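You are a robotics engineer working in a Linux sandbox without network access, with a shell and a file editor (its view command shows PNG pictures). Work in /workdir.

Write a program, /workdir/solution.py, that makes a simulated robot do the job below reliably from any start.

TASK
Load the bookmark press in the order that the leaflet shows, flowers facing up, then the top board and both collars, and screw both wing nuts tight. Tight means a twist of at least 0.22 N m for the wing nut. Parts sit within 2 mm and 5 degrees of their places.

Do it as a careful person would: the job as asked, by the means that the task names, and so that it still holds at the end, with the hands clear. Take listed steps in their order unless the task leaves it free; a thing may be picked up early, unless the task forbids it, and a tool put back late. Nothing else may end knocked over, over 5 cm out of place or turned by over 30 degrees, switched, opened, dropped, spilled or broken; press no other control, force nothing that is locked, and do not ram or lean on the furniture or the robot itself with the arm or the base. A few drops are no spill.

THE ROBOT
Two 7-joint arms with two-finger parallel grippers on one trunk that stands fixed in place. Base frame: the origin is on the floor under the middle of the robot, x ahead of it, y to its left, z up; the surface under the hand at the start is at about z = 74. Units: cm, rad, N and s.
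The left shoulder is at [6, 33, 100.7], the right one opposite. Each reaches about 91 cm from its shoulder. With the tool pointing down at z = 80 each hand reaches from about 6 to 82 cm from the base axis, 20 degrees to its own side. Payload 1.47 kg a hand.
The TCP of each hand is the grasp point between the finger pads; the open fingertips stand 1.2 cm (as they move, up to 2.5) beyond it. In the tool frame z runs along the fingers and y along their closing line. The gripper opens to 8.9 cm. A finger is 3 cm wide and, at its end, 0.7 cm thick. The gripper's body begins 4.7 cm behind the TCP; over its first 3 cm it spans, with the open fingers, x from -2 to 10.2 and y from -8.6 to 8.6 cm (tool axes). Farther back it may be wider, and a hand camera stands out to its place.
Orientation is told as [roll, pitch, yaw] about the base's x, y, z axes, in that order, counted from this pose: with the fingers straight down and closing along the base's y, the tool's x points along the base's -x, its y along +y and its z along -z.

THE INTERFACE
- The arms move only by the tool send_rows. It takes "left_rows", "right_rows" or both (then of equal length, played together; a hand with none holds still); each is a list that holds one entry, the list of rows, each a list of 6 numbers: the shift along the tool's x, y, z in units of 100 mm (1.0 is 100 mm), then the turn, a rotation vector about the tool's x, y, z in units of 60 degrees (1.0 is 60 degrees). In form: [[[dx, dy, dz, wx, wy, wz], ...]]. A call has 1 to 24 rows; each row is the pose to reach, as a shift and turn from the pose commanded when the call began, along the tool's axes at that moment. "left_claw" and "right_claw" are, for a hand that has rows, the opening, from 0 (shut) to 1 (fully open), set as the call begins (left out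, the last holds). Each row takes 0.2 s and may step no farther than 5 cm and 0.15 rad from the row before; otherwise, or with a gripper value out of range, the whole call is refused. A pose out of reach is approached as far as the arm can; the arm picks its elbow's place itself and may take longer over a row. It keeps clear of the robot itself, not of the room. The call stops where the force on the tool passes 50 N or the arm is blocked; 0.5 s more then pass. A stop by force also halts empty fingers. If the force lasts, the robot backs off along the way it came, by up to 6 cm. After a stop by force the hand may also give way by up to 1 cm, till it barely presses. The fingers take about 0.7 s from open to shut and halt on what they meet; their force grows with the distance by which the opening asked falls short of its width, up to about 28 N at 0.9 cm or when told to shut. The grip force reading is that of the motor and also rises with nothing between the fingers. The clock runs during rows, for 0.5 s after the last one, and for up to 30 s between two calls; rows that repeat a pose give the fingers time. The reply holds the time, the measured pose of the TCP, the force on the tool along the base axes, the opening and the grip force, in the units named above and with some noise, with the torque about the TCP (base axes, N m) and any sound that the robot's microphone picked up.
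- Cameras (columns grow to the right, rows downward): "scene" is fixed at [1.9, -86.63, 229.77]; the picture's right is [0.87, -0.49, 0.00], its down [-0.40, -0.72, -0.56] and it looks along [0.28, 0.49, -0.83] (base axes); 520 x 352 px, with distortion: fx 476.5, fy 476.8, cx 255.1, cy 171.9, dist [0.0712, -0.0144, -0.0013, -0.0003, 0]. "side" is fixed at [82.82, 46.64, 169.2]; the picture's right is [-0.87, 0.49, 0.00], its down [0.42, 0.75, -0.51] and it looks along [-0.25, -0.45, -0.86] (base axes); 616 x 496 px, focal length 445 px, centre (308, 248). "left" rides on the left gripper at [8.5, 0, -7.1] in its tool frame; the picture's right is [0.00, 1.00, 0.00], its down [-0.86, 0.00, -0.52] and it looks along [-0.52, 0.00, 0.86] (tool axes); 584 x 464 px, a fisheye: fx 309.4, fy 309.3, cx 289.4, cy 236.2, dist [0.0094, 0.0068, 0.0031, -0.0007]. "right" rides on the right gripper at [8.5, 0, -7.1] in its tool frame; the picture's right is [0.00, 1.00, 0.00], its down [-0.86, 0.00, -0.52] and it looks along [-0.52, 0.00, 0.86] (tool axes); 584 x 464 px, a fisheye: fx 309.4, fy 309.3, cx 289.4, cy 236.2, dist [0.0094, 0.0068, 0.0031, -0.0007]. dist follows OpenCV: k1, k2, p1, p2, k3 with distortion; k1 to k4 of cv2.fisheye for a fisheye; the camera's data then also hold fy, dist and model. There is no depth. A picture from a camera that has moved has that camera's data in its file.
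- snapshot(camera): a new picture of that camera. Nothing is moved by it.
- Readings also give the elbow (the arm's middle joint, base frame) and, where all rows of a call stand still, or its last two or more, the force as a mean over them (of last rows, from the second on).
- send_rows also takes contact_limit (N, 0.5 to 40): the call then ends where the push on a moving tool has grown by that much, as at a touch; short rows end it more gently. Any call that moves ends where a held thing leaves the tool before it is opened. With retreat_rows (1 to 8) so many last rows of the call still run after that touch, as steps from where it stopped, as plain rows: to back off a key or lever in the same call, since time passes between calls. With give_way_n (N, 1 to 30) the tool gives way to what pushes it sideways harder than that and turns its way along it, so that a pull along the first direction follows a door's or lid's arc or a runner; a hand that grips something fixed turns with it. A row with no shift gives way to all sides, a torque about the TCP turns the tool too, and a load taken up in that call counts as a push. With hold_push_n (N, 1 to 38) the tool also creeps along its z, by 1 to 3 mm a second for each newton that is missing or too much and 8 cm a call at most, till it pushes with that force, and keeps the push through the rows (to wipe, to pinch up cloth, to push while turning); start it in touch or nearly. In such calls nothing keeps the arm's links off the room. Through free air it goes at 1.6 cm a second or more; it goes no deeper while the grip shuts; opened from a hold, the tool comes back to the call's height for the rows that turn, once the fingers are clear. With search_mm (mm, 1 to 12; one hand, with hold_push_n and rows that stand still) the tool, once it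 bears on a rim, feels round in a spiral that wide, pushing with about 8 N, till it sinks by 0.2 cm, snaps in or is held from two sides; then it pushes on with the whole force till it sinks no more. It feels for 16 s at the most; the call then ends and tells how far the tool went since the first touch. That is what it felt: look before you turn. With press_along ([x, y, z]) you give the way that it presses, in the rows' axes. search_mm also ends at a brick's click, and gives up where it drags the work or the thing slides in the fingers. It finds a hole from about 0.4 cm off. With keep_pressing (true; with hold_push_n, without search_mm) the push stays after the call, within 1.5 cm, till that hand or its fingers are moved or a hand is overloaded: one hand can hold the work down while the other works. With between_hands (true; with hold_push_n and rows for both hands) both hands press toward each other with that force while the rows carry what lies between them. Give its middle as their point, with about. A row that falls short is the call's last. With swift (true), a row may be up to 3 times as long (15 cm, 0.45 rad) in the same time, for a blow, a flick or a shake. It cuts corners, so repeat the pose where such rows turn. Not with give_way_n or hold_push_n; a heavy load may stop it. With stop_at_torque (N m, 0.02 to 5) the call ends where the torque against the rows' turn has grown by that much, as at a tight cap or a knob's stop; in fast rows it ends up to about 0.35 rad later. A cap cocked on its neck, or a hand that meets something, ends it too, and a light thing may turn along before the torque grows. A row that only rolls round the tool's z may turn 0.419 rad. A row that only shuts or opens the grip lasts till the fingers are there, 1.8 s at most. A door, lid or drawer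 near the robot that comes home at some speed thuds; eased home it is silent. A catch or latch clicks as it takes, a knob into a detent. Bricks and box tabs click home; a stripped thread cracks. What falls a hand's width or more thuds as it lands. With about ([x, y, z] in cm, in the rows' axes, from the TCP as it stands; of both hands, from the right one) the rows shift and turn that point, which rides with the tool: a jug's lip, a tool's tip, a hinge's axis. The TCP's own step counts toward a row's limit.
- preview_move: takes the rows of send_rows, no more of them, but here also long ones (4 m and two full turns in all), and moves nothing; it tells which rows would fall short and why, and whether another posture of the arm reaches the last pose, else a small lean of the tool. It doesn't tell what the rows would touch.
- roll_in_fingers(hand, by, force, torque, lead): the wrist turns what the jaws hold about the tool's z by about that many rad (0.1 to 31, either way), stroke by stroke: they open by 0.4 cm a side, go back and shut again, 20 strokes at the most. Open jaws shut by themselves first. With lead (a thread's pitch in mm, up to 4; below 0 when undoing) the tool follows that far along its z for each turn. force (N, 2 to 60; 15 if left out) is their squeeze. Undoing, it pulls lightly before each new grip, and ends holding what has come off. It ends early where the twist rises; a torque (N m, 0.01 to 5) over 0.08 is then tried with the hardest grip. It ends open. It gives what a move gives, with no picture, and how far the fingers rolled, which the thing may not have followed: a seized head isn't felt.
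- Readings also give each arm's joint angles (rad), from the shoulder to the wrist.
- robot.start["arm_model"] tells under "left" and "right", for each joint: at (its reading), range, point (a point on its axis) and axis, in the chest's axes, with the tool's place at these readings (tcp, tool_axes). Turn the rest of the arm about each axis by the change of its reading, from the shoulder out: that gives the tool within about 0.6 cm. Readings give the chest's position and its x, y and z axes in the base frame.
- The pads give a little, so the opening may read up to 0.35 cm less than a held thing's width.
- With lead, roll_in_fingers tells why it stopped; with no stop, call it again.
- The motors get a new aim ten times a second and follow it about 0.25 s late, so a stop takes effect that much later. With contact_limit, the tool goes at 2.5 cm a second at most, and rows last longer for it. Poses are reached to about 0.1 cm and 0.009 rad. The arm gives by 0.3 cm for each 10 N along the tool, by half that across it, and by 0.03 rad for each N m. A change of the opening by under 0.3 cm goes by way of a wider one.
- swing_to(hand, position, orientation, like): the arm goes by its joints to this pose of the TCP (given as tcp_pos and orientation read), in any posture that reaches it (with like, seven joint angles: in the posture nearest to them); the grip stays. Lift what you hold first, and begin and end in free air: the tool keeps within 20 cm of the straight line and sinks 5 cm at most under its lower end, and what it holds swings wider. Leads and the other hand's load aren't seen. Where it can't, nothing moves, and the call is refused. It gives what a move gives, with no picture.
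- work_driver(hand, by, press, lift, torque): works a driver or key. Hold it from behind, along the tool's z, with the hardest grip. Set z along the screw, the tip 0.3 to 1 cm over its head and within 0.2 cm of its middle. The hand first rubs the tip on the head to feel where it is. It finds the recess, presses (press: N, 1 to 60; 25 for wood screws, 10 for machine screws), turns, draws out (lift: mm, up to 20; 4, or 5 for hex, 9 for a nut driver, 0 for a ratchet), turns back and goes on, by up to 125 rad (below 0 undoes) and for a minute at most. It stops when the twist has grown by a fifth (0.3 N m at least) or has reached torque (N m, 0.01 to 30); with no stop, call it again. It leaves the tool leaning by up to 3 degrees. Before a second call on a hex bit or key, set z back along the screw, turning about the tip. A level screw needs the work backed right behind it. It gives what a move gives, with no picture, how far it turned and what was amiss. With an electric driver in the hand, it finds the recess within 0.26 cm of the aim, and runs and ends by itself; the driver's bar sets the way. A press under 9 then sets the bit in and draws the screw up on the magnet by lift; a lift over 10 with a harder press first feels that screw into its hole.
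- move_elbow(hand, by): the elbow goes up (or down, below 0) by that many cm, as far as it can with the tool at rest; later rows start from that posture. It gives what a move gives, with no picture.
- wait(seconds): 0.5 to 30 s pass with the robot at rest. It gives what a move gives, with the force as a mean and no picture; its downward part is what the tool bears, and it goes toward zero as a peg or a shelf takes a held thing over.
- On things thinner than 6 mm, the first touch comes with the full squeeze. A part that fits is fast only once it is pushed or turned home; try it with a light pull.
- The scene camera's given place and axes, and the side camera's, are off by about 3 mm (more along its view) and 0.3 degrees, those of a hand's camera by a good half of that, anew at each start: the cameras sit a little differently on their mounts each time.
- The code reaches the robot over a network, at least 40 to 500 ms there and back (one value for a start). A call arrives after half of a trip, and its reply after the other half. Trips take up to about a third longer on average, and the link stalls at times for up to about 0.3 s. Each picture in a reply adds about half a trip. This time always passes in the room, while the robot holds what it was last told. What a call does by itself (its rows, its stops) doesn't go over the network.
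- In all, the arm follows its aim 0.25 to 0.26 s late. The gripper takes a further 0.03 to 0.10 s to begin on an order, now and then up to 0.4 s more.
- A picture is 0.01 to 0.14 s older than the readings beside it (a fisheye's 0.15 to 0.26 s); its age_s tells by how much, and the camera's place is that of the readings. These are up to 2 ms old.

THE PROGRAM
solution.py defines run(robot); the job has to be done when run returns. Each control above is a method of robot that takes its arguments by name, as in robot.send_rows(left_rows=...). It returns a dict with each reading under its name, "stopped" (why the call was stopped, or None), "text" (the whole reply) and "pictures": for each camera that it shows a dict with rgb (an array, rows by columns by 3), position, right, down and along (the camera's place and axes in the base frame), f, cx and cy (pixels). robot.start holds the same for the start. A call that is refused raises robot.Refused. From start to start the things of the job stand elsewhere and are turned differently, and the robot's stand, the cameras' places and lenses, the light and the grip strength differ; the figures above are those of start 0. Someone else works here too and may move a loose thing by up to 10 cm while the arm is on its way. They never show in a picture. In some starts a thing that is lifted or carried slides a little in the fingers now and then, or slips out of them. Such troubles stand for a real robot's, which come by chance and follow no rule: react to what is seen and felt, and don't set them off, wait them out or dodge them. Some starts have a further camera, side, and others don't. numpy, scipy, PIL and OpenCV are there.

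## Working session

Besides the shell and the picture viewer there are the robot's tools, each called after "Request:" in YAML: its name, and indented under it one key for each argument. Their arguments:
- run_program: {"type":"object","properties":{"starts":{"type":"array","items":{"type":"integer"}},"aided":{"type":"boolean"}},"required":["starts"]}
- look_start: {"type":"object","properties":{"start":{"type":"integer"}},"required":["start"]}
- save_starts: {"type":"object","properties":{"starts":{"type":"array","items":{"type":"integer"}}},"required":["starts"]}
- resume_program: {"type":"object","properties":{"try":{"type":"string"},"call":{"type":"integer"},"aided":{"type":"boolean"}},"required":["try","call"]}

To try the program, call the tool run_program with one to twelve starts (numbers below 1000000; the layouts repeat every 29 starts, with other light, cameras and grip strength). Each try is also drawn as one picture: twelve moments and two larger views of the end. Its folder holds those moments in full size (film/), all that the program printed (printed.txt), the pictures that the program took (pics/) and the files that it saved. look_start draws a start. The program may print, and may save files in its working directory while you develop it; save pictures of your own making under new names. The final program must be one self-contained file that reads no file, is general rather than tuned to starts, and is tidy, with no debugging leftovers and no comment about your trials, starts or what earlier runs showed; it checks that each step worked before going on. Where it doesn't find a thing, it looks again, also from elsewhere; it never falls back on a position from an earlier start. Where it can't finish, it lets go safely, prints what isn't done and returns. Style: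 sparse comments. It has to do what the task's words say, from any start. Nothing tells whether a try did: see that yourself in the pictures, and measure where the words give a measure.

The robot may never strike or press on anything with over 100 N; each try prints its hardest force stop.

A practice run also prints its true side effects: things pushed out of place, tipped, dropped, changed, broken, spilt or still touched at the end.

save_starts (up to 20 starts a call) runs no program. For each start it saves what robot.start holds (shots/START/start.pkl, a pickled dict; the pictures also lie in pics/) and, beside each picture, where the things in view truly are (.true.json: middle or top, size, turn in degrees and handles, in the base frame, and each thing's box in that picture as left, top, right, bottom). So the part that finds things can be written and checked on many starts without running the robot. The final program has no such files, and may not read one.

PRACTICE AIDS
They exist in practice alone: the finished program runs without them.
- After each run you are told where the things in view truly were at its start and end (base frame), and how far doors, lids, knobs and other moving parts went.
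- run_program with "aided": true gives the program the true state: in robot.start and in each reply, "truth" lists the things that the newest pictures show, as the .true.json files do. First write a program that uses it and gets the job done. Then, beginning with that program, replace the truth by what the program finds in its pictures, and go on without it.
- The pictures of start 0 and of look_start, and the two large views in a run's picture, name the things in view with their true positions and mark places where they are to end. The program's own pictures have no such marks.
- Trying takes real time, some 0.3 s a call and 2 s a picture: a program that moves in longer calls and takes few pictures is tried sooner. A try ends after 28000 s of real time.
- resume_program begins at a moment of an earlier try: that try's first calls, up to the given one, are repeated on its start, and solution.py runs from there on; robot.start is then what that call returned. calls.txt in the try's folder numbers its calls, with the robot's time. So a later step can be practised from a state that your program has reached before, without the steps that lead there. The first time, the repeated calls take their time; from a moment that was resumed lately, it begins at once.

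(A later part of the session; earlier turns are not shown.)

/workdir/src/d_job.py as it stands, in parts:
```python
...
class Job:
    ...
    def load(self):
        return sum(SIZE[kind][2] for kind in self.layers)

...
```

```bash
cd /workdir && sed -n 1,32p runs/016_start123/log.txt | cut -c1-200; sed -n 176,195p runs/016_start123/log.txt | cut -c1-240; sed -n 243,275p runs/016_start123/log.txt | cut -c1-240; ls runs/016_start123/pics | wc -l; cat dev/mont.py dev/looks.py dev/debug.py
```

```text
[3]  mv l 11 [ 46.98  36.04 103.95] err [-0.02  0.04 -0.05] op 8.91 F [-0.2 -0.4  0.6] Tz -0.02 sag 0.08 J7 -0.14 {left_claw:1.000} 
[5]  mv l 11 [ 66.03  36.   104.06] err [0.03 0.   0.06] op 8.91 F [ 0.   0.4 -0.3] Tz -0.01 sag 0.03 J7 -0.05 {left_claw:1.000} 
[7]  mv l 13 [ 64.04   8.95 104.01] err [ 0.04 -0.05  0.01] op 8.91 F [ 0.3 -0.4 -0.4] Tz 0.00 sag 0.11 J7 0.66 {left_claw:1.000} 
[9]  mv l 10 [ 47.06   8.98 103.98] err [ 0.06 -0.02 -0.02] op 8.91 F [0.2 0.6 0.6] Tz 0.01 sag 0.05 J7 0.54 {left_claw:1.000} 
[11]  mv l 21 [53.21 37.88 91.95] err [-0.01  0.01 -0.05] op 8.91 F [-0.6  0.4 -0.4] Tz -0.02 sag 0.01 J7 -2.10 {left_claw:1.000} 
[13]  mv l 17 [53.11 37.91 87.97] err [-0.11  0.04 -0.03] op 8.91 F [ 0.  -0.2 -0.3] Tz -0.01 sag 0.01 J7 -0.01 {left_claw:1.000} 
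[15]  mv l 16 [53.2  37.88 92.04] err [-0.02  0.01  0.04] op 8.91 F [-0.2  0.  -0.6] Tz 0.00 sag 0.01 J7 2.09 {left_claw:1.000} 
[17]  mv l 18 [ 27.05  46.01 101.95] err [ 0.05  0.01 -0.05] op 8.91 F [0.2 1.  0.7] Tz 0.03 sag 0.46 J7 0.36 {left_claw:1.000} 
[18]  mv r 11 [ 47.   -35.99 103.99] err [ 0.    0.01 -0.01] op 8.90 F [ 0.1 -0.3 -0.3] Tz -0.02 sag 0.07 J7 -0.14 {right_claw:1.000} 
[20]  mv r 11 [ 65.99 -36.02 104.  ] err [-0.01 -0.02  0.  ] op 8.90 F [-0.6 -0.6  0.2] Tz 0.00 sag 0.02 J7 -0.06 {right_claw:1.000} 
[22]  mv r 13 [ 63.96  -9.05 104.01] err [-0.04 -0.05  0.01] op 8.90 F [0.  0.7 1. ] Tz 0.00 sag 0.10 J7 0.66 {right_claw:1.000} 
[24]  mv r 10 [ 47.04  -9.02 104.01] err [ 0.04 -0.02  0.01] op 8.90 F [-0.8 -0.1  0.4] Tz 0.01 sag 0.05 J7 0.54 {right_claw:1.000} 
[26]  mv r 20 [ 58.67 -18.61  91.98] err [ 0.06 -0.02 -0.02] op 8.90 F [-0.2  0.3 -0.8] Tz -0.01 sag 0.09 J7 2.17 {right_claw:1.000} 
[28]  mv r 16 [ 58.56 -18.51  87.98] err [-0.05  0.08 -0.02] op 8.90 F [-0.5  0.2  0.1] Tz -0.02 sag 0.24 J7 0.18 {right_claw:1.000} 
[30]  mv r 16 [ 58.66 -18.57  92.  ] err [0.05 0.02 0.  ] op 8.90 F [-0.7  0.2  0.8] Tz 0.01 sag 0.40 J7 -1.82 {right_claw:1.000} 
[31]  thing white [61.306 37.046 75.197] yaw 84 tilt 0.0 6.750
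[31]  thing felt [69.427 36.201 75.188] yaw 84 tilt 0.1 2.979
[31]  thing felt [ 73.751 -24.873  75.196] yaw 68 tilt 0.0 3.882
[31]  thing card [ 66.205 -21.756  75.2  ] yaw 67 tilt 0.0 5.976
[31]  thing blue [ 51.06  -15.48   75.224] yaw 67 tilt 0.0 5.958
[31]  thing pink [ 58.632 -18.615  75.208] yaw 68 tilt 0.0 6.931
[31]  thing card [53.144 37.919 75.208] yaw 84 tilt 0.1 5.823
[31]  thing board [83.249 25.957 74.63 ] yaw 92 tilt 15.4 1.964
[31]  thing board [81.531 22.626 78.522] yaw 90 tilt 12.2 0.811
[31]  thing collar [60.111 21.816 74.   ] yaw 0 tilt 0.0 5.432
[31]  thing nut [74.736 13.572 74.   ] yaw 169 tilt 0.0 2.589
[31]  thing collar [80.997  3.304 74.   ] yaw 0 tilt 0.0 3.381
[31]  thing nut [52.914 21.659 74.   ] yaw 148 tilt 0.0 3.255
[31]  thing rest [ 62.384 -20.172  74.   ] yaw 68 tilt 0.0 8.000
[31]  thing rest [65.384 36.615 74.   ] yaw 84 tilt 0.0 6.969
[31]  thing base [57.692  8.812 73.994] yaw 155 tilt 0.0 5.873
[31] leaflet [89.5 11.  74. ] fix [array([-0.013, -0.01 , -0.072, -0.003, -0.   , -0.001]), array([-0.019, -0.006, -0.02 , -0.   ,  0.002, -0.002])]
[140] DONE felt
[140] drag board [81.531 22.626 78.522] 0.213 -16.000 9.000 3.927 0.000 0.650 0.000 left [75.118  0.262 74.   ] 1.568
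[141]  mv l 13 [81.38 22.72 87.63] err [-0.05 -0.06  0.02] op 8.85 F [ 0.3  0.3 -0.4] Tz 0.01 sag 0.02 J7 0.02 {left_claw:1.000} 
[143]  mv l 8 [76.43 22.66 91.62] err [ 0.   -0.03  0.01] op 8.85 F [-0.2  0.4  0.8] Tz -0.01 sag 0.02 J7 0.04 {left_claw:1.000} 
[145]  mv l 8 [81.4  22.79 87.6 ] err [-0.03  0.01 -0.01] op 8.85 F [ 0.3  0.1 -0.5] Tz 0.01 sag 0.04 J7 0.02 {left_claw:1.000} 
[145] seen board [81.613 22.06  79.057] [ 0.082 -0.566  0.535] dyaw -0.027 tilt 0.135 {0:0.129 1:0.000 2:0.000}
[145] LOST board [81.531 22.626 78.522]
[146]  mv l 10 [77.38 23.17 96.01] err [ 0.01 -0.03  0.01] op 8.85 F [ 0.1 -0.5  0.8] Tz 0.00 sag 0.03 J7 0.01 {left_claw:1.000} 
[148]  mv l 8 [ 73.43  20.38 100.02] err [ 0.01 -0.06  0.02] op 8.85 F [ 0.1 -0.6  0.9] Tz -0.02 sag 0.03 J7 0.07 {left_claw:1.000} 
[150]  mv l 8 [74.36 26.93 99.99] err [ 0.05  0.01 -0.01] op 8.85 F [ 0.7 -0.1  0.3] Tz 0.00 sag 0.01 J7 -0.05 {left_claw:1.000} 
[152]  mv l 13 [ 46.98  35.96 104.04] err [-0.02 -0.04  0.04] op 8.85 F [ 0.7  0.1 -0.1] Tz 0.00 sag 0.02 J7 -0.07 {left_claw:1.000} 
[154]  mv l 11 [ 66.02  35.98 104.01] err [ 0.02 -0.02  0.01] op 8.85 F [-0.4 -0.2  0.8] Tz 0.05 sag 0.01 J7 -0.08 {left_claw:1.000} 
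[156]  mv l 13 [ 64.01   8.96 103.97] err [ 0.01 -0.04 -0.03] op 8.85 F [-0.7  0.3  0.8] Tz -0.02 sag 0.03 J7 0.61 {left_claw:1.000} 
[158]  mv l 10 [ 46.99   8.91 104.05] err [-0.01 -0.09  0.05] op 8.85 F [-0.3 -0.1  0.4] Tz -0.01 sag 0.03 J7 0.56 {left_claw:1.000} 
[160]  mv l 16 [ 27.05  45.98 102.08] err [ 0.05 -0.02  0.08] op 8.85 F [ 0.   0.  -0.1] Tz 0.02 sag 0.38 J7 0.30 {left_claw:1.000} 
[161]  mv r 11 [ 46.98 -36.03 104.01] err [-0.02 -0.03  0.01] op 8.85 F [-0.5  0.1  0.2] Tz -0.02 sag 0.03 J7 -0.05 {right_claw:1.000} 
[163]  mv r 11 [ 65.98 -36.   104.01] err [-0.02  0.    0.01] op 8.85 F [ 0.2  0.2 -0.7] Tz 0.00 sag 0.01 J7 -0.09 {right_claw:1.000} 
[165]  mv r 13 [ 64.    -9.01 103.95] err [ 0.   -0.01 -0.05] op 8.85 F [ 0.1  0.4 -0.1] Tz -0.03 sag 0.02 J7 0.59 {right_claw:1.000} 
[166] searched board [(array([83.322, 26.03 , 74.445]), np.float64(0.2655676126088708), 0.9739583333333334), (array([81.442, 22.553, 78.604]), np.float64(0.20836280232573764), 0.8214285714285715)]
[166] drag board [81.442 22.553 78.604] 0.208 -16.000 9.000 3.927 0.000 0.650 0.000 left [75.019  0.189 74.   ] 1.567
[240] searched board [(array([83.131, 25.885, 74.816]), np.float64(0.2663414594085046), 0.984375)]
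[240] drag board [83.131 25.885 74.816] 0.266 -6.000 5.000 3.927 6.500 0.350 0.000 left [81.405 16.612 74.   ] 1.856
[241]  mv l 17 [83.72 32.38 83.89] err [0.01 0.04 0.02] op 8.85 F [ 0.6  0.4 -0.3] Tz -0.05 sag 0.05 J7 -0.13 {left_claw:1.000} 
[243]  mv l 8 [78.67 32.18 87.92] err [-0.05 -0.01  0.04] op 8.85 F [ 0.  -0.4 -0.8] Tz -0.03 sag 0.01 J7 -0.13 {left_claw:1.000} 
[245]  mv l 8 [83.69 32.36 83.81] err [-0.02  0.01 -0.07] op 8.85 F [-0.4  0.2  0.4] Tz -0.02 sag 0.02 J7 -0.13 {left_claw:1.000} 
[245] seen board [83.207 25.91  74.861] [0.076 0.025 0.046] dyaw -0.006 tilt 0.276 {0:1.000 1:1.000 2:0.741 3:1.000 4:1.000 5:1.000}
[246]  mv l 10 [83.71 32.37 80.4 ] err [-0.    0.03  0.03] op 2.04 F [-0.1 -0.2  0.1] Tz -0.03 sag 0.04 J7 -0.13 {left_claw:0.226} 
[247]  mv l 8 [83.76 32.35 78.8 ] err [0.05 0.01 0.93] op 2.04 F [-1.3 -0.3  0.4] Tz 0.00 sag 0.01 J7 -0.13 {contact_limit:2} stopped in row 7 (left hand): the force on the tool changed by as much as was asked; the c
[248]  mv l 23 [80.65 23.16 78.78] err [ 0.23  0.14 -0.01] op 2.04 F [2.9 2.  4.8] Tz -0.02 sag 0.17 J7 0.31 {hold_push_n:5 press_along:[-0.3428978074554513, -1.150399785994908e-16, 0.9393727128473787]} 
[249]  mv l 11 [80.43 23.06 83.31] err [ 0.01  0.04 -0.24] op 2.04 F [0.2 0.9 0.7] Tz 0.00 sag 0.14 J7 0.30  
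[249] LOST board [81.405 16.612 74.   ]
[250]  mv l 10 [73.19 18.43 95.9 ] err [-0.01  0.03 -0.1 ] op 8.85 F [-0.2  0.9 -1.2] Tz 0.02 sag 0.02 J7 -0.01 {left_claw:1.000} 
[252]  mv l 8 [73.16 15.11 99.96] err [ 0.01  0.05 -0.04] op 8.85 F [-0.3  0.5 -0.1] Tz -0.01 sag 0.03 J7 0.05 {left_claw:1.000} 
[254]  mv l 8 [ 74.58  21.43 100.03] err [ 0.04 -0.02  0.03] op 8.85 F [ 0.2 -0.5 -0.5] Tz -0.02 sag 0.02 J7 -0.07 {left_claw:1.000} 
[255] searched board [(array([80.779, 18.678, 75.189]), np.float64(0.00011493137739074001), np.float64(0.7506613756613755))]
[255] fetch board [80.779 18.678 75.189] left False cost 1.800 skew 0.000 [0.    0.444 1.874]
[256]  mv l 16 [80.32 18.62 82.08] err [-0.02  0.01  0.02] op 8.85 F [-0.9  0.1 -0.7] Tz -0.02 sag 0.18 J7 -1.13 {left_claw:1.000} 
[258]  mv l 8 [75.34 17.77 86.08] err [-0.06 -0.09  0.01] op 8.85 F [ 0.2 -0.1  0. ] Tz 0.01 sag 0.13 J7 -1.07 {left_claw:1.000} 
[260]  mv l 8 [80.29 18.59 82.05] err [-0.05 -0.02 -0.02] op 8.85 F [ 0.4 -0.3  0.3] Tz -0.03 sag 0.14 J7 -1.13 {left_claw:1.000} 
[260] seen board [80.566 18.671 74.915] [-0.213 -0.007 -0.274] dyaw -0.001 tilt 0.166 {0:0.875 1:1.000 2:0.969 3:0.500 4:0.167 5:0.500}
[260] LOST board [80.779 18.678 75.189]
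[261]  mv l 16 [76.63 19.45 95.99] err [-0.02 -0.02 -0.01] op 8.85 F [-0.9  0.5  0.5] Tz 0.04 sag 0.02 J7 -0.01 {left_claw:1.000} 
[263]  mv l 8 [ 72.58  16.96 100.01] err [0.01 0.04 0.01] op 8.85 F [ 0.1  0.  -0.1] Tz -0.01 sag 0.00 J7 0.05 {left_claw:1.000} 
[265]  mv l 8 [ 73.79  23.32 100.04] err [-0.01 -0.03  0.04] op 8.85 F [-0.1  0.3 -0.3] Tz -0.01 sag 0.03 J7 -0.07 {left_claw:1.000} 
[266] searched board [(array([80.716, 18.677, 74.819]), np.float64(0.14658539400409323), np.float64(0.8497850529100529))]
[266] fetch board [80.716 18.677 74.819] left False cost 3.300 skew 0.000 [-0.047  0.444  2.388]
[267]  mv l 18 [80.63 18.61 82.22] err [-0.   -0.01 -0.03] op 8.85 F [ 0.3 -0.2 -0.1] Tz -0.01 sag 0.32 J7 -1.35 {left_claw:1.000} 
[269]  mv l 8 [75.7  17.83 86.27] err [ 0.01 -0.02  0.03] op 8.85 F [-0.6  0.   0.2] Tz 0.02 sag 0.25 J7 -1.35 {left_claw:1.000} 
[271]  mv l 8 [80.63 18.61 82.28] err [-0.   -0.01  0.04] op 8.85 F [-0.1 -0.2  0.4] Tz 0.03 sag 0.35 J7 -1.34 {left_claw:1.000} 
[271] seen board [80.657 18.745 74.85 ] [-0.059  0.068  0.03 ] dyaw -0.006 tilt 0.256 {0:1.000 1:1.000 2:0.556 4:1.000}
[271] drag board [80.657 18.745 74.85 ] 0.256 0.000 3.000 4.320 6.500 0.350 0.000 left [80.15  16.101 74.   ] 1.818
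[272]  mv l 18 [80.58 25.18 83.74] err [ 0.04  0.04 -0.03] op 8.85 F [ 0.3 -0.3 -0.6] Tz -0.01 sag 0.08 J7 -0.17 {left_claw:1.000} 
[274]  mv l 8 [75.67 24.46 87.74] err [ 0.08  0.04 -0.03] op 8.85 F [0.5 0.3 0. ] Tz -0.01 sag 0.09 J7 -0.17 {left_claw:1.000} 
250
"""mont.py run out callA callB ... [crop=x0,y0,x1,y1] [k=2] [cols=3]: montage of the pictures taken at these calls"""
import sys,glob,pickle,cv2,numpy as np
run=glob.glob(f'/workdir/runs/{sys.argv[1]}*')[0]; o=dict(a.split('=') for a in sys.argv[3:] if '=' in a); calls=[int(a) for a in sys.argv[3:] if '=' not in a]
L=pickle.load(open(run+'/looks.pkl','rb')); P=sorted(glob.glob(run+'/pics/*.png')); P=P[len(P)-len(L):]
ims=[]
for c in calls:
    i=int(np.argmin([abs(l[0]-c) for l in L])); im=cv2.imread(P[i])
    if 'crop' in o: x0,y0,x1,y1=map(int,o['crop'].split(',')); im=im[y0:y1,x0:x1]
    k=float(o.get('k',1)); im=cv2.resize(im,None,fx=k,fy=k,interpolation=cv2.INTER_CUBIC); cv2.putText(im,str(L[i][0]),(4,16),0,.55,(0,0,255),2); ims.append(im)
n=int(o.get('cols',3))
while len(ims)%n: ims.append(0*ims[0])
cv2.imwrite(f'/workdir/view/{sys.argv[2]}.png',np.vstack([np.hstack(ims[i:i+n]) for i in range(0,len(ims),n)]))
import sys; sys.path.insert(0,'/workdir/dev')
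from data import *
import json,os
def looks(run):
    run=glob.glob(f'/workdir/runs/{run}*')[0]
    L=pickle.load(open(run+'/looks.pkl','rb')); P=sorted(glob.glob(run+'/pics/*.png')); P=P[len(P)-len(L):]
    final={l[1]:l[5] for l in L}
    def get(c,fix=None):
        i=int(np.argmin([abs(l[0]-c) for l in L])); l=L[i]; j=json.load(open(P[i][:-4]+'.json'))
        j['rgb']=cv2.imread(P[i])[...,::-1]
        v=View(j,final[l[1]].copy() if fix is None else fix,Pose(l[2],l[3]),l[4]); v.call=l[0]; v.opening=l[4]; return v
    get.calls=[l[0] for l in L]; get.dir=run
    return get
def crop(v,ths,centre,half=45,k=5,load=0):
    im=draw(v,ths,k,load); c=((v.pixel(centre)+.5)*k).astype(int); h=half*k
    im=cv2.copyMakeBorder(im,h,h,h,h,cv2.BORDER_CONSTANT); c=np.clip(c,0,[im.shape[1]-2*h,im.shape[0]-2*h]); im=im[c[1]:c[1]+2*h,c[0]:c[0]+2*h].copy()
    cv2.putText(im,str(getattr(v,'call','')),(4,16),0,.55,(0,0,255),2); return im
def sheet(ims,n=4,name='a'):
    ims=list(ims)
    while len(ims)%n: ims.append(0*ims[0])
    cv2.imwrite(f'/workdir/view/{name}.png',np.vstack([np.hstack(ims[i:i+n]) for i in range(0,len(ims),n)]))


import pickle, os, traceback
np.set_printoptions(precision=3, suppress=True, linewidth=200)
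_D = dict(calls=0, looks=[], f=None, job=None)
def debug(*a):
    if _D['f'] is None: _D['f'] = open('log.txt', 'w')
    def s(x):
        if isinstance(x, (float, np.floating)): return '%.3f' % x
        if isinstance(x, dict): return '{' + ' '.join('%s:%s' % (k, s(v)) for k, v in x.items()) + '}'
        return str(x).replace('\n', '')
    print('[%d]' % _D['calls'], *map(s, a), file=_D['f'], flush=True)
def debug_move(arm, poses, o):
    r = arm.reply
    debug(' mv', arm.side[0], len(poses), arm.pose.p.round(2), 'err', (arm.pose.p - poses[-1].p).round(2), 'op %.2f' % arm.opening, 'F', arm.reading('ft_force'), 'Tz %.2f' % arm.reading('wrist_torque')[2], 'sag %.2f' % arm.elbow_sag, 'J7 %.2f' % arm.reading('joint angles')[6], {k: v for k, v in o.items()} or '', (r['stopped'] or '')[:90])
def debug_look(arm):
    _D['looks'].append((_D['calls'], arm.side, arm.pose.p, arm.pose.R, arm.opening, arm.fix.copy()))
    pickle.dump(_D['looks'], open('looks.pkl', 'wb'))
def debug_draw(v, t, name, load=0):
    P, e, _, _ = match_edges(v, t, 3); k = 2
    im = cv2.resize(v.rgb[..., ::-1].astype(np.uint8), None, fx=k, fy=k, interpolation=cv2.INTER_CUBIC)
    for u, x in zip(v.pixel(P), e): cv2.circle(im, tuple(int(a) for a in ((u + .5) * k - .5) * 8), 8, (0, 255, 0) if abs(x) < 1.1 else (0, 0, 255), -1, cv2.LINE_AA, 3)
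    cv2.imwrite('d%03d_%s.jpg' % (_D['calls'], name), im)
def debug_held(arm, view, best):
    h = arm.held.pose
    debug('held', arm.held.kind, 'q', best[0], h.p, 'rv', rotvec(h.R @ rot(np.pi, 0, 0) @ rot(0, 0, np.pi * (h.R[0, 0] < 0))), best[1] and support(view, best[1]))
    if best[1] and best[0] < .75: debug_draw(view, best[1], 'held')
def debug_seen(view, thing, seen):
    debug('seen', thing.kind, *((seen.pose.p, seen.pose.p - thing.pose.p, 'dyaw', wrap(seen.pose.yaw - thing.pose.yaw, np.pi), 'tilt', seen.pose.tilt, support(view, seen)) if seen else ('NOT',)))
    if not seen: debug_draw(view, thing, 'unseen')
def debug_world(job):
    for t in job.loose + job.rests + [job.base]: debug(' thing', t.kind, t.pose.p, 'yaw %.0f tilt %.1f' % (np.degrees(t.pose.yaw), np.degrees(t.pose.tilt)), t.score)
    debug('leaflet', job.leaflet and job.leaflet.p, 'fix', [a.fix for a in job.arms])
def debug_lid(job, view):
    lid = refine([view], job.lid(), FLAT, (12, 9, 7, 5, 4, 3, 2, 2)); debug('  lidyaw', np.degrees(lid.pose.yaw), lid.pose.p, support(view, lid))
class _Count:
    def __init__(s, r): s._r = r
    def __getattr__(s, k):
        a = getattr(s._r, k)
        if k in ('start', 'Refused'): return a
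        def f(*p, **kw):
            r = a(*p, **kw); _D['calls'] += 1
            t = r.get('text', '')
            for l in t.split('\n'):
                if any(w in l for w in ('sound', 'heard', 'thud', 'click', 'crack', 'short')): debug('TEXT', l[:250])
            return r
        return f
def debug_start(job):
    job.robot = _Count(job.robot)
    for a in job.arms: a.robot = job.robot
    return job
```

View /workdir/runs/016_start123/film.png

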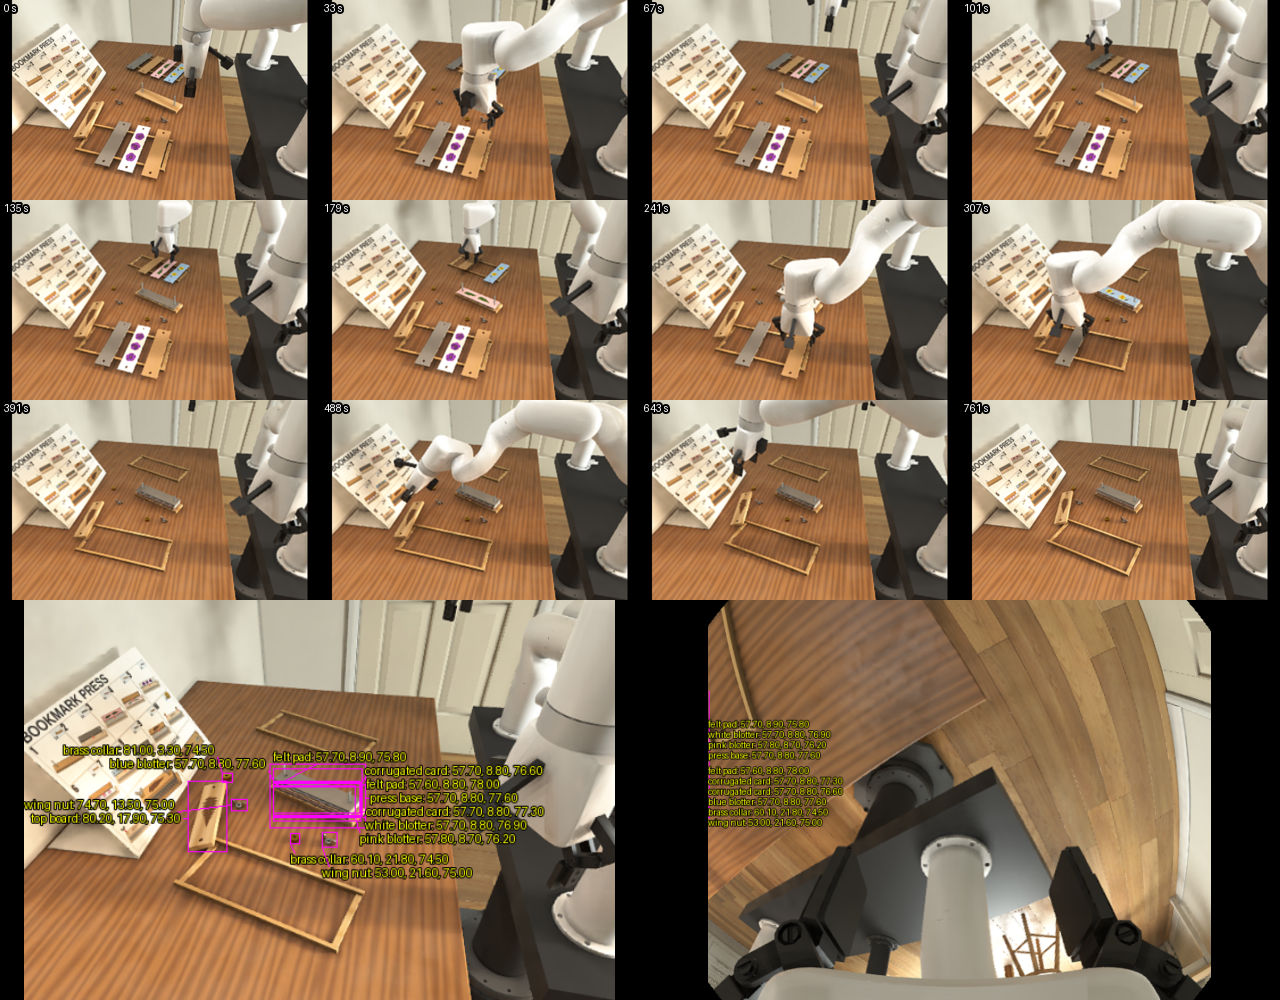

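```bash
cd /workdir && python dev/mont.py 016_start123 a 6 242 251 257 272 308 cols=3 && python - <<'E'
import json,glob
for f in glob.glob('/workdir/shots/7/pics/*scene*true.json'):
    for t in json.load(open(f)): print(t if isinstance(t,str) else {k:v for k,v in t.items() if k!='box'})
E
```

```text
time_s
things
```

View /workdir/view/a.png

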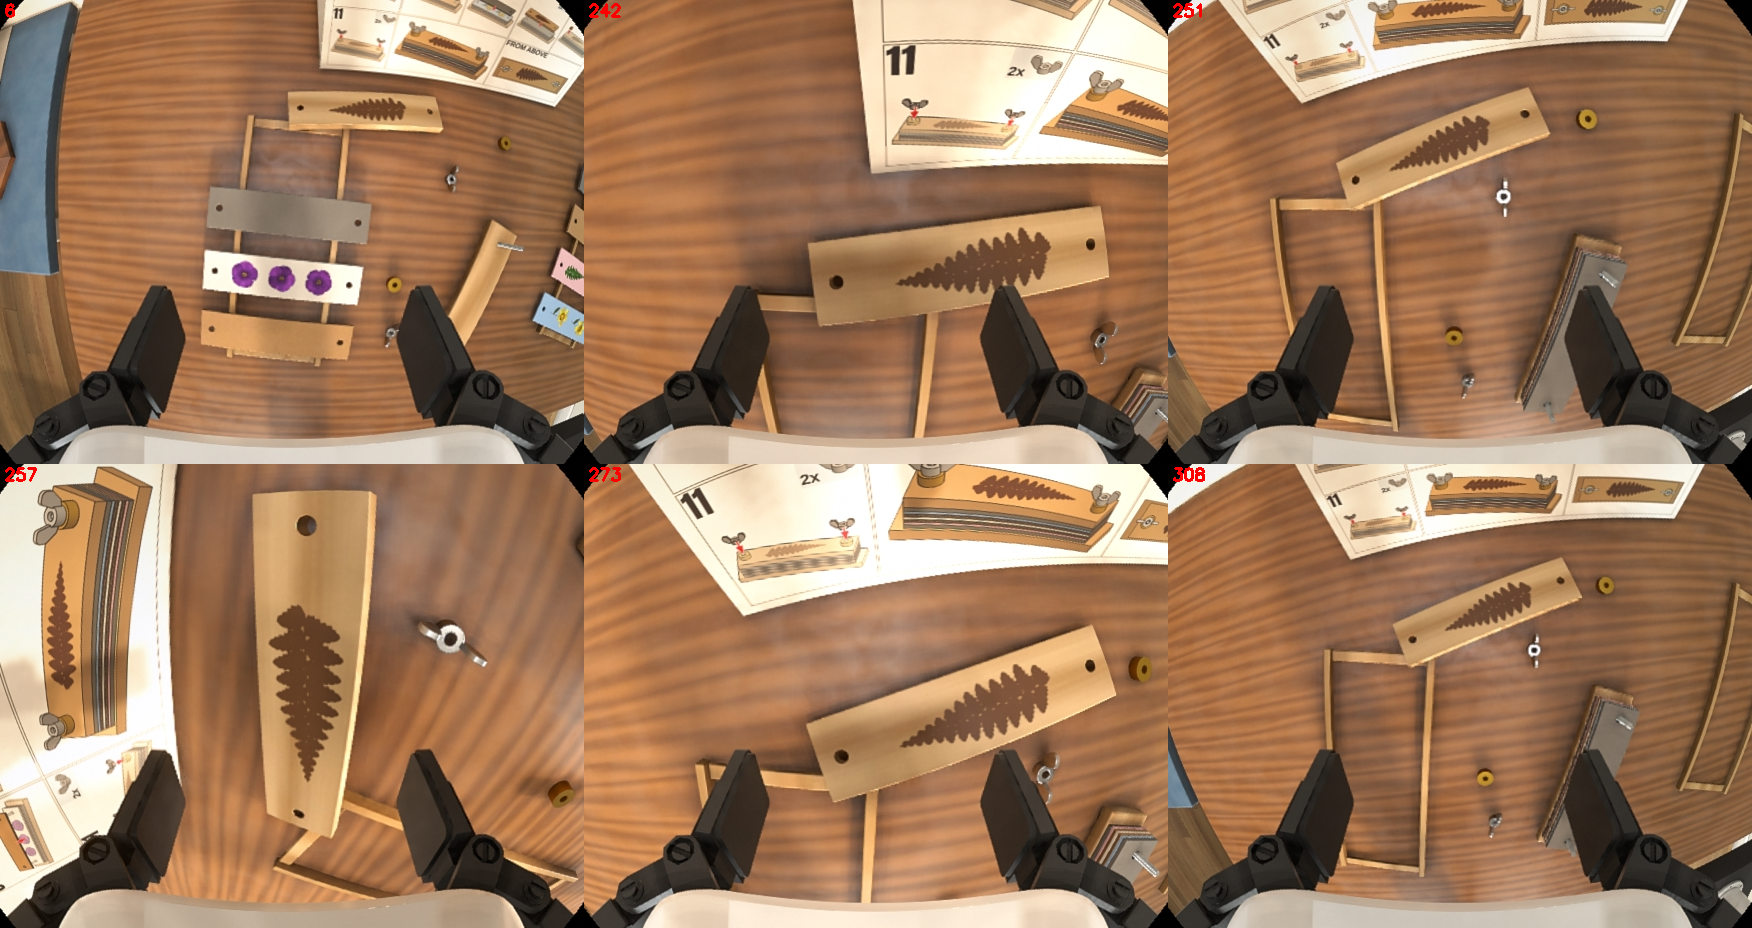

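```bash
cd /workdir && awk '/nut sunk/{n++} n>=1' runs/016_start129/log.txt | grep -v "tip \|small " | cut -c1-200 | sed -n 1,60p; echo ......; awk '/nut sunk/{n++} n>=2' runs/016_start129/log.txt | grep -v "tip \|small " | cut -c1-200 | sed -n 1,44p
```

```text
[282] nut sunk [ 0.018 -0.132 -0.29 ]
[283]  mv r 2 [51.59 -6.21 83.72] err [-0.03 -0.01  0.  ] op 1.50 F [ 2.5 -0.6 -0.1] Tz -0.05 sag 0.07 J7 1.52  
[284]  mv r 11 [51.55 -6.19 83.71] err [-0.07  0.01 -0.01] op 7.01 F [-1.3  0.4  0.5] Tz -0.03 sag 0.12 J7 -1.46 {right_claw:0.790} 
[285] nutfit [51.614 -6.103 81.007] [0.068 0.059 0.001] dyaw 0.009 {0:0.925 1:1.000 2:0.714 3:1.000}
[286]  mv r 7 [51.51 -6.1  84.63] err [-0.1   0.   -0.04] op 7.01 F [ 0.6 -0.8  0. ] Tz 0.01 sag 0.14 J7 -1.46  
[287]  mv r 4 [51.5  -6.11 84.63] err [-0.1  -0.01 -0.01] op 0.38 F [-0.7 -0.4 -0.7] Tz -0.03 sag 0.14 J7 -1.46 {right_claw:0.000} 
[288]  mv r 23 [51.53 -6.08 84.56] err [-0.07  0.02 -0.08] op 0.38 F [-3.6 -1.9  7.1] Tz 0.04 sag 0.06 J7 1.52 {hold_push_n:8 stop_at_torque:0.080} 
[288] STROKE z 80.957 by hand 81.196 None
[289]  mv r 2 [51.53 -6.08 84.56] err [0. 0. 0.] op 0.38 F [-1.4 -0.7  3.5] Tz 0.01 sag 0.06 J7 1.53  
[290]  mv r 11 [51.47 -6.09 84.49] err [-0.06 -0.01 -0.07] op 6.95 F [-0.4 -0.3 -0.1] Tz -0.01 sag 0.14 J7 -1.46 {right_claw:0.790} 
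[291] nutfit [51.626 -6.054 80.958] [0.012 0.049 0.001] dyaw -0.007 {0:0.925 1:1.000 2:0.500 3:1.000}
[292]  mv r 2 [51.55 -6.13 84.46] err [-0.08 -0.08 -0.16] op 6.95 F [0.  0.2 0.2] Tz 0.01 sag 0.13 J7 -1.45  
[293]  mv r 4 [51.55 -6.07 84.54] err [-0.07 -0.01  0.06] op 0.35 F [-0.5  0.9  0.8] Tz -0.02 sag 0.13 J7 -1.45 {right_claw:0.000} 
[294]  mv r 23 [51.58 -6.14 84.49] err [-0.04 -0.08  0.  ] op 0.35 F [-3.7 -4.1  9.5] Tz 0.04 sag 0.04 J7 1.54 {hold_push_n:8 stop_at_torque:0.080} 
[294] STROKE z 80.908 by hand 81.128 None
[295]  mv r 2 [51.56 -6.13 84.49] err [-0.02  0.01  0.  ] op 0.35 F [2.5 0.5 0.5] Tz 0.00 sag 0.03 J7 1.54  
[296]  mv r 11 [51.52 -6.09 84.41] err [-0.06  0.05 -0.08] op 6.94 F [ 1.3  0.  -1. ] Tz -0.02 sag 0.14 J7 -1.45 {right_claw:0.790} 
[297] nutfit [51.673 -6.088 80.909] [ 0.047 -0.034  0.001] dyaw -0.009 {0:0.875 1:1.000 2:0.571 3:1.000}
[298]  mv r 2 [51.62 -6.06 84.56] err [-0.05  0.03 -0.01] op 6.94 F [ 0.5 -0.7  0.1] Tz 0.01 sag 0.14 J7 -1.44  
[299]  mv r 4 [51.61 -6.08 84.57] err [-0.06  0.01  0.01] op 0.35 F [ 0.3 -0.6 -0.9] Tz 0.05 sag 0.14 J7 -1.44 {right_claw:0.000} 
[300]  mv r 23 [51.59 -6.01 84.51] err [-0.08  0.08 -0.05] op 0.35 F [-3.  -0.3  8.4] Tz 0.05 sag 0.04 J7 1.55 {hold_push_n:8 stop_at_torque:0.080} 
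[300] STROKE z 80.859 by hand 81.148 None
[301]  mv r 2 [51.59 -6.01 84.51] err [0. 0. 0.] op 0.35 F [-1.   0.2  3.4] Tz 0.00 sag 0.04 J7 1.55  
[302]  mv r 11 [51.66 -6.08 84.39] err [ 0.07 -0.07 -0.12] op 6.99 F [ 0.1 -0.1  0.6] Tz 0.02 sag 0.14 J7 -1.44 {right_claw:0.790} 
[303] nutfit [51.702 -5.992 80.86 ] [0.029 0.096 0.001] dyaw -0.005 {0:0.900 1:1.000 2:0.714 3:1.000}
[304]  mv r 2 [51.75 -6.   84.47] err [ 0.05 -0.01 -0.05] op 6.95 F [-0.2 -0.3  0.4] Tz 0.00 sag 0.15 J7 -1.43  
[305]  mv r 4 [51.7  -6.02 84.45] err [-0.01 -0.03 -0.03] op 0.35 F [-1.4 -1.   0.1] Tz -0.03 sag 0.15 J7 -1.43 {right_claw:0.000} 
[306]  mv r 23 [51.72 -5.96 84.41] err [ 0.01  0.03 -0.07] op 0.35 F [-3.8 -3.2  6.6] Tz 0.02 sag 0.04 J7 1.56 {hold_push_n:8 stop_at_torque:0.080} 
[306] STROKE z 80.810 by hand 81.048 None
[307]  mv r 2 [51.72 -5.96 84.41] err [0. 0. 0.] op 0.35 F [-1.6 -1.6  2.8] Tz 0.04 sag 0.04 J7 1.56  
[308]  mv r 11 [51.82 -5.79 84.29] err [ 0.1   0.17 -0.12] op 6.96 F [ 1.3 -0.2  0.5] Tz 0.01 sag 0.16 J7 -1.42 {right_claw:0.790} 
[309] nutfit [51.741 -5.987 80.811] [0.039 0.004 0.001] dyaw -0.000 {0:1.000 1:1.000 2:0.500 3:1.000}
[310]  mv r 2 [51.84 -5.88 84.48] err [0.1  0.11 0.01] op 6.96 F [0.1 0.  0. ] Tz 0.03 sag 0.17 J7 -1.42  
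[311]  mv r 4 [51.8  -5.9  84.47] err [ 0.05  0.08 -0.01] op 0.37 F [ 0.   0.3 -0.3] Tz -0.04 sag 0.17 J7 -1.42 {right_claw:0.000} 
[312]  mv r 23 [51.8  -5.9  84.42] err [ 0.05  0.07 -0.06] op 0.37 F [-3.6 -2.6  8.8] Tz 0.04 sag 0.02 J7 1.56 {hold_push_n:8 stop_at_torque:0.080} 
[312] STROKE z 80.761 by hand 81.056 None
[313]  mv r 2 [51.8  -5.9  84.43] err [0.   0.   0.01] op 0.37 F [-0.3 -0.7  0.7] Tz 0.04 sag 0.02 J7 1.56  
[314]  mv r 11 [51.87 -5.79 84.41] err [ 0.07  0.11 -0.02] op 7.07 F [-0.2 -0.3  0.6] Tz -0.02 sag 0.17 J7 -1.42 {right_claw:0.790} 
[315] nutfit [51.872 -5.897 80.762] [0.131 0.09  0.   ] dyaw 0.084 {0:0.575 1:0.700 2:0.143 3:0.571}
[316]  mv r 2 [51.9  -5.97 84.41] err [ 0.16  0.02 -0.01] op 7.07 F [-0.8 -0.2 -0.1] Tz 0.00 sag 0.16 J7 -1.42  
[317]  mv r 4 [51.88 -5.98 84.42] err [0.12 0.01 0.01] op 0.34 F [-0.3  0.   0. ] Tz -0.03 sag 0.16 J7 -1.42 {right_claw:0.000} 
[318]  mv r 23 [51.87 -5.73 84.37] err [ 0.11  0.26 -0.04] op 0.34 F [-3.5  0.1  7.9] Tz 0.02 sag 0.04 J7 1.56 {hold_push_n:8 stop_at_torque:0.080} 
[318] STROKE z 80.711 by hand 81.008 None
[319]  mv r 2 [51.87 -5.71 84.37] err [0.   0.02 0.  ] op 0.34 F [-2.7 -1.2  2.9] Tz 0.04 sag 0.02 J7 1.56  
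[320]  mv r 11 [52.07 -5.63 84.45] err [0.2  0.1  0.08] op 7.00 F [1.  0.5 0.8] Tz 0.03 sag 0.18 J7 -1.41 {right_claw:0.790} 
[321] nutfit [51.789 -6.088 80.711] [ 0.048 -0.1   -0.   ] dyaw 0.036 {0:0.200 1:0.300 2:0.357 3:0.500}
[322]  mv r 2 [51.89 -5.93 84.25] err [ 0.15  0.06 -0.12] op 7.00 F [-0.3  0.3 -0.8] Tz -0.04 sag 0.17 J7 -1.41  
[323]  mv r 4 [51.89 -5.93 84.25] err [ 0.13  0.05 -0.02] op 0.34 F [ 0.6  0.2 -0.4] Tz 0.04 sag 0.17 J7 -1.41 {right_claw:0.000} 
[324]  mv r 23 [51.82 -5.8  84.18] err [ 0.06  0.18 -0.09] op 0.34 F [-4.3 -0.9  6.9] Tz 0.05 sag 0.04 J7 1.56 {hold_push_n:8 stop_at_torque:0.080} 
[324] STROKE z 80.661 by hand 80.818 None
[325]  mv r 2 [51.83 -5.79 84.19] err [0.01 0.01 0.01] op 0.34 F [-1.8 -2.3  3.9] Tz -0.01 sag 0.04 J7 1.56  
[326]  mv r 11 [51.91 -5.74 84.08] err [ 0.09  0.06 -0.1 ] op 6.96 F [-0.3 -0.6  0.6] Tz 0.00 sag 0.18 J7 -1.41 {right_claw:0.790} 
[327] nutfit [51.807 -6.134 80.661] [ 0.065 -0.146  0.   ] dyaw -0.009 {0:0.250 1:0.400 2:0.429 3:0.429}
[328]  mv r 2 [51.89 -5.9  84.32] err [ 0.15  0.09 -0.  ] op 6.96 F [ 0.2  0.4 -1.3] Tz 0.02 sag 0.17 J7 -1.41  
[329]  mv r 4 [51.89 -5.91 84.31] err [ 0.13  0.07 -0.01] op 0.37 F [-1.1  0.7  0.1] Tz -0.01 sag 0.17 J7 -1.41 {right_claw:0.000} 
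[330]  mv r 23 [51.85 -5.82 84.25] err [ 0.09  0.16 -0.07] op 0.37 F [-6.1 -1.2 10. ] Tz 0.01 sag 0.02 J7 1.56 {hold_push_n:8 stop_at_torque:0.080} 
[330] STROKE z 80.611 by hand 80.886 None
[331]  mv r 7 [51.86 -5.82 84.25] err [0.01 0.   0.  ] op 0.37 F [-3.2 -1.5  1.4] Tz 0.06 sag 0.01 J7 1.56  
[332]  mv r 11 [52.03 -5.71 84.36] err [0.18 0.11 0.11] op 7.08 F [ 1.  -0.4 -0.5] Tz 0.03 sag 0.19 J7 -1.41 {right_claw:0.790} 
[333] nutfit [51.798 -6.079 80.611] [ 0.057 -0.092  0.   ] dyaw -0.011 {0:0.150 1:0.400 2:0.500 3:0.429}
......
[438] nut sunk [ 0.061  0.032 -0.308]
[439]  mv l 2 [68.15  1.35 83.78] err [0.   0.01 0.  ] op 1.51 F [-1.7  1.9  2.7] Tz -0.05 sag 0.42 J7 -1.42  
[440]  mv l 11 [68.17  1.42 83.65] err [ 0.02  0.08 -0.13] op 7.05 F [0.  0.2 0.1] Tz -0.03 sag 0.04 J7 1.54 {left_claw:0.790} 
[441] nutfit [68.151  1.197 80.995] [ 0.064 -0.175  0.003] dyaw 0.018 {0:0.975 1:1.000 2:1.000 3:0.643}
[442]  mv l 7 [68.2  1.2 84.6] err [ 0.05  0.   -0.05] op 7.05 F [-0.5 -0.3  0. ] Tz 0.00 sag 0.08 J7 1.55  
[443]  mv l 4 [68.15  1.1  84.6 ] err [-0.01 -0.1  -0.01] op 0.33 F [-1.3  0.2  0. ] Tz -0.04 sag 0.07 J7 1.55 {left_claw:0.000} 
[444]  mv l 23 [68.4   1.32 84.54] err [ 0.24  0.12 -0.07] op 0.33 F [-0.3  2.4  6.6] Tz 0.02 sag 0.40 J7 -1.42 {hold_push_n:8 stop_at_torque:0.080} 
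[444] STROKE z 80.945 by hand 81.179 None
[445]  mv l 2 [68.41  1.33 84.54] err [0.01 0.01 0.  ] op 0.33 F [-3.7  2.8  5. ] Tz 0.00 sag 0.40 J7 -1.43  
[446]  mv l 11 [68.41  1.31 84.35] err [ 0.01 -0.01 -0.19] op 6.95 F [ 0.  -0.3 -0.7] Tz 0.04 sag 0.06 J7 1.55 {left_claw:0.790} 
[447] nutfit [68.31   1.123 80.945] [ 0.159 -0.074  0.   ] dyaw 0.089 {0:0.725 1:1.000 2:0.000 3:0.286}
[448]  mv l 2 [68.38  1.02 84.49] err [ 0.07 -0.1  -0.11] op 6.95 F [ 0.3 -0.1 -0.4] Tz 0.01 sag 0.09 J7 1.63  
[449]  mv l 4 [68.34  1.02 84.46] err [ 0.02 -0.09 -0.05] op 0.34 F [-1.2  0.7 -0.4] Tz 0.05 sag 0.10 J7 1.63 {left_claw:0.000} 
[450]  mv l 23 [68.54  1.21 84.37] err [ 0.22  0.1  -0.14] op 0.34 F [-2.8  3.3  8.1] Tz 0.00 sag 0.38 J7 -1.35 {hold_push_n:8 stop_at_torque:0.080} 
[450] STROKE z 80.895 by hand 81.008 None
[451]  mv l 2 [68.55  1.21 84.38] err [0.01 0.   0.01] op 0.34 F [-2.5  0.7  1.5] Tz 0.01 sag 0.36 J7 -1.35  
[452]  mv l 11 [68.56  1.08 84.21] err [ 0.02 -0.13 -0.16] op 7.08 F [-0.3 -0.6  0.4] Tz 0.02 sag 0.11 J7 1.63 {left_claw:0.790} 
[453] nutfit [68.471  1.092 80.896] [ 0.16  -0.031  0.   ] dyaw 0.088 {0:0.650 1:0.700 2:0.000 3:0.500}
[454]  mv l 2 [68.56  1.12 84.56] err [0.09 0.03 0.01] op 7.08 F [ 0.2 -0.3  0.7] Tz 0.00 sag 0.09 J7 1.71  
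[455]  mv l 4 [68.52  1.01 84.53] err [ 0.04 -0.08 -0.03] op 0.36 F [0.2 0.6 0.2] Tz 0.04 sag 0.08 J7 1.71 {left_claw:0.000} 
[456]  mv l 23 [68.6   1.15 84.45] err [ 0.12  0.06 -0.11] op 0.36 F [-0.8  1.5  7.8] Tz 0.01 sag 0.35 J7 -1.27 {hold_push_n:8 stop_at_torque:0.080} 
[456] STROKE z 80.846 by hand 81.087 None
[457]  mv l 2 [68.63  1.13 84.45] err [ 0.03 -0.02  0.  ] op 0.36 F [-3.3  1.7  3.7] Tz 0.03 sag 0.28 J7 -1.27  
[458]  mv l 11 [68.64  1.07 84.19] err [ 0.04 -0.08 -0.26] op 6.97 F [-0.3 -0.7  0.2] Tz 0.00 sag 0.15 J7 1.71 {left_claw:0.790} 
[459] nutfit [68.626  0.994 80.846] [ 0.155 -0.098  0.001] dyaw 0.059 {0:0.700 1:1.000 2:0.071 3:0.714}
[460]  mv l 2 [68.63  0.98 84.44] err [ 0.   -0.01 -0.07] op 6.97 F [ 0.2 -0.4  0.1] Tz 0.02 sag 0.19 J7 1.76  
[461]  mv l 4 [68.61  0.97 84.41] err [-0.02 -0.02 -0.04] op 0.36 F [-0.6  0.  -0.5] Tz 0.04 sag 0.18 J7 1.76 {left_claw:0.000} 
[462]  mv l 23 [68.72  1.13 84.34] err [ 0.09  0.14 -0.11] op 0.36 F [-3.   3.7  7.7] Tz 0.04 sag 0.30 J7 -1.22 {hold_push_n:8 stop_at_torque:0.080} 
[462] STROKE z 80.796 by hand 80.977 None
[463]  mv l 2 [68.73  1.13 84.34] err [0.01 0.   0.  ] op 0.36 F [-3.2  0.8  3.6] Tz 0.04 sag 0.33 J7 -1.22  
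[464]  mv l 11 [68.67  1.06 84.2 ] err [-0.05 -0.07 -0.14] op 6.99 F [0.4 0.2 0.5] Tz -0.01 sag 0.14 J7 1.76 {left_claw:0.790} 
[465] nutfit [68.762  0.953 80.797] [ 0.136 -0.041  0.001] dyaw -0.001 {0:0.925 1:1.000 2:0.357 3:0.929}
[466]  mv l 2 [68.76  0.88 84.31] err [-0.   -0.07 -0.15] op 6.99 F [0.5 0.3 0.1] Tz -0.02 sag 0.19 J7 1.76  
[467]  mv l 4 [68.74  0.88 84.3 ] err [-0.02 -0.07 -0.04] op 0.37 F [-1.   0.3  0.4] Tz 0.02 sag 0.16 J7 1.76 {left_claw:0.000} 
[468]  mv l 23 [68.93  1.19 84.25] err [ 0.17  0.25 -0.08] op 0.37 F [-2.1  4.   7.1] Tz -0.01 sag 0.29 J7 -1.22 {hold_push_n:8 stop_at_torque:0.080} 
[468] STROKE z 80.747 by hand 80.886 None
[469]  mv l 2 [68.92  1.19 84.25] err [-0.01  0.    0.  ] op 0.37 F [-0.7  1.1  2.4] Tz 0.03 sag 0.32 J7 -1.23  
[470]  mv l 11 [68.89  1.13 83.97] err [-0.04 -0.06 -0.28] op 7.10 F [1.5 0.3 0.8] Tz -0.01 sag 0.18 J7 1.76 {left_claw:0.790} 
[471] nutfit [68.922  0.939 80.748] [ 0.159 -0.014  0.   ] dyaw 0.063 {0:0.675 1:0.800 2:0.143 3:0.786}
[472]  mv l 2 [68.89  0.92 84.27] err [-0.03 -0.02 -0.14] op 7.10 F [ 0.  -0.1 -0.7] Tz 0.01 sag 0.17 J7 1.82  
[473]  mv l 4 [68.87  0.85 84.26] err [-0.05 -0.09 -0.05] op 0.34 F [-0.5 -0.1  1.1] Tz 0.02 sag 0.20 J7 1.82 {left_claw:0.000} 
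[474]  mv l 23 [69.05  1.2  84.19] err [ 0.13  0.26 -0.11] op 0.34 F [-2.8  3.6  9.4] Tz 0.03 sag 0.26 J7 -1.17 {hold_push_n:8 stop_at_torque:0.080} 
[474] STROKE z 80.698 by hand 80.828 None
[475]  mv l 7 [69.06  1.19 84.2 ] err [ 0.01 -0.01  0.01] op 0.34 F [0.8 1.6 2.5] Tz 0.01 sag 0.32 J7 -1.17  
```

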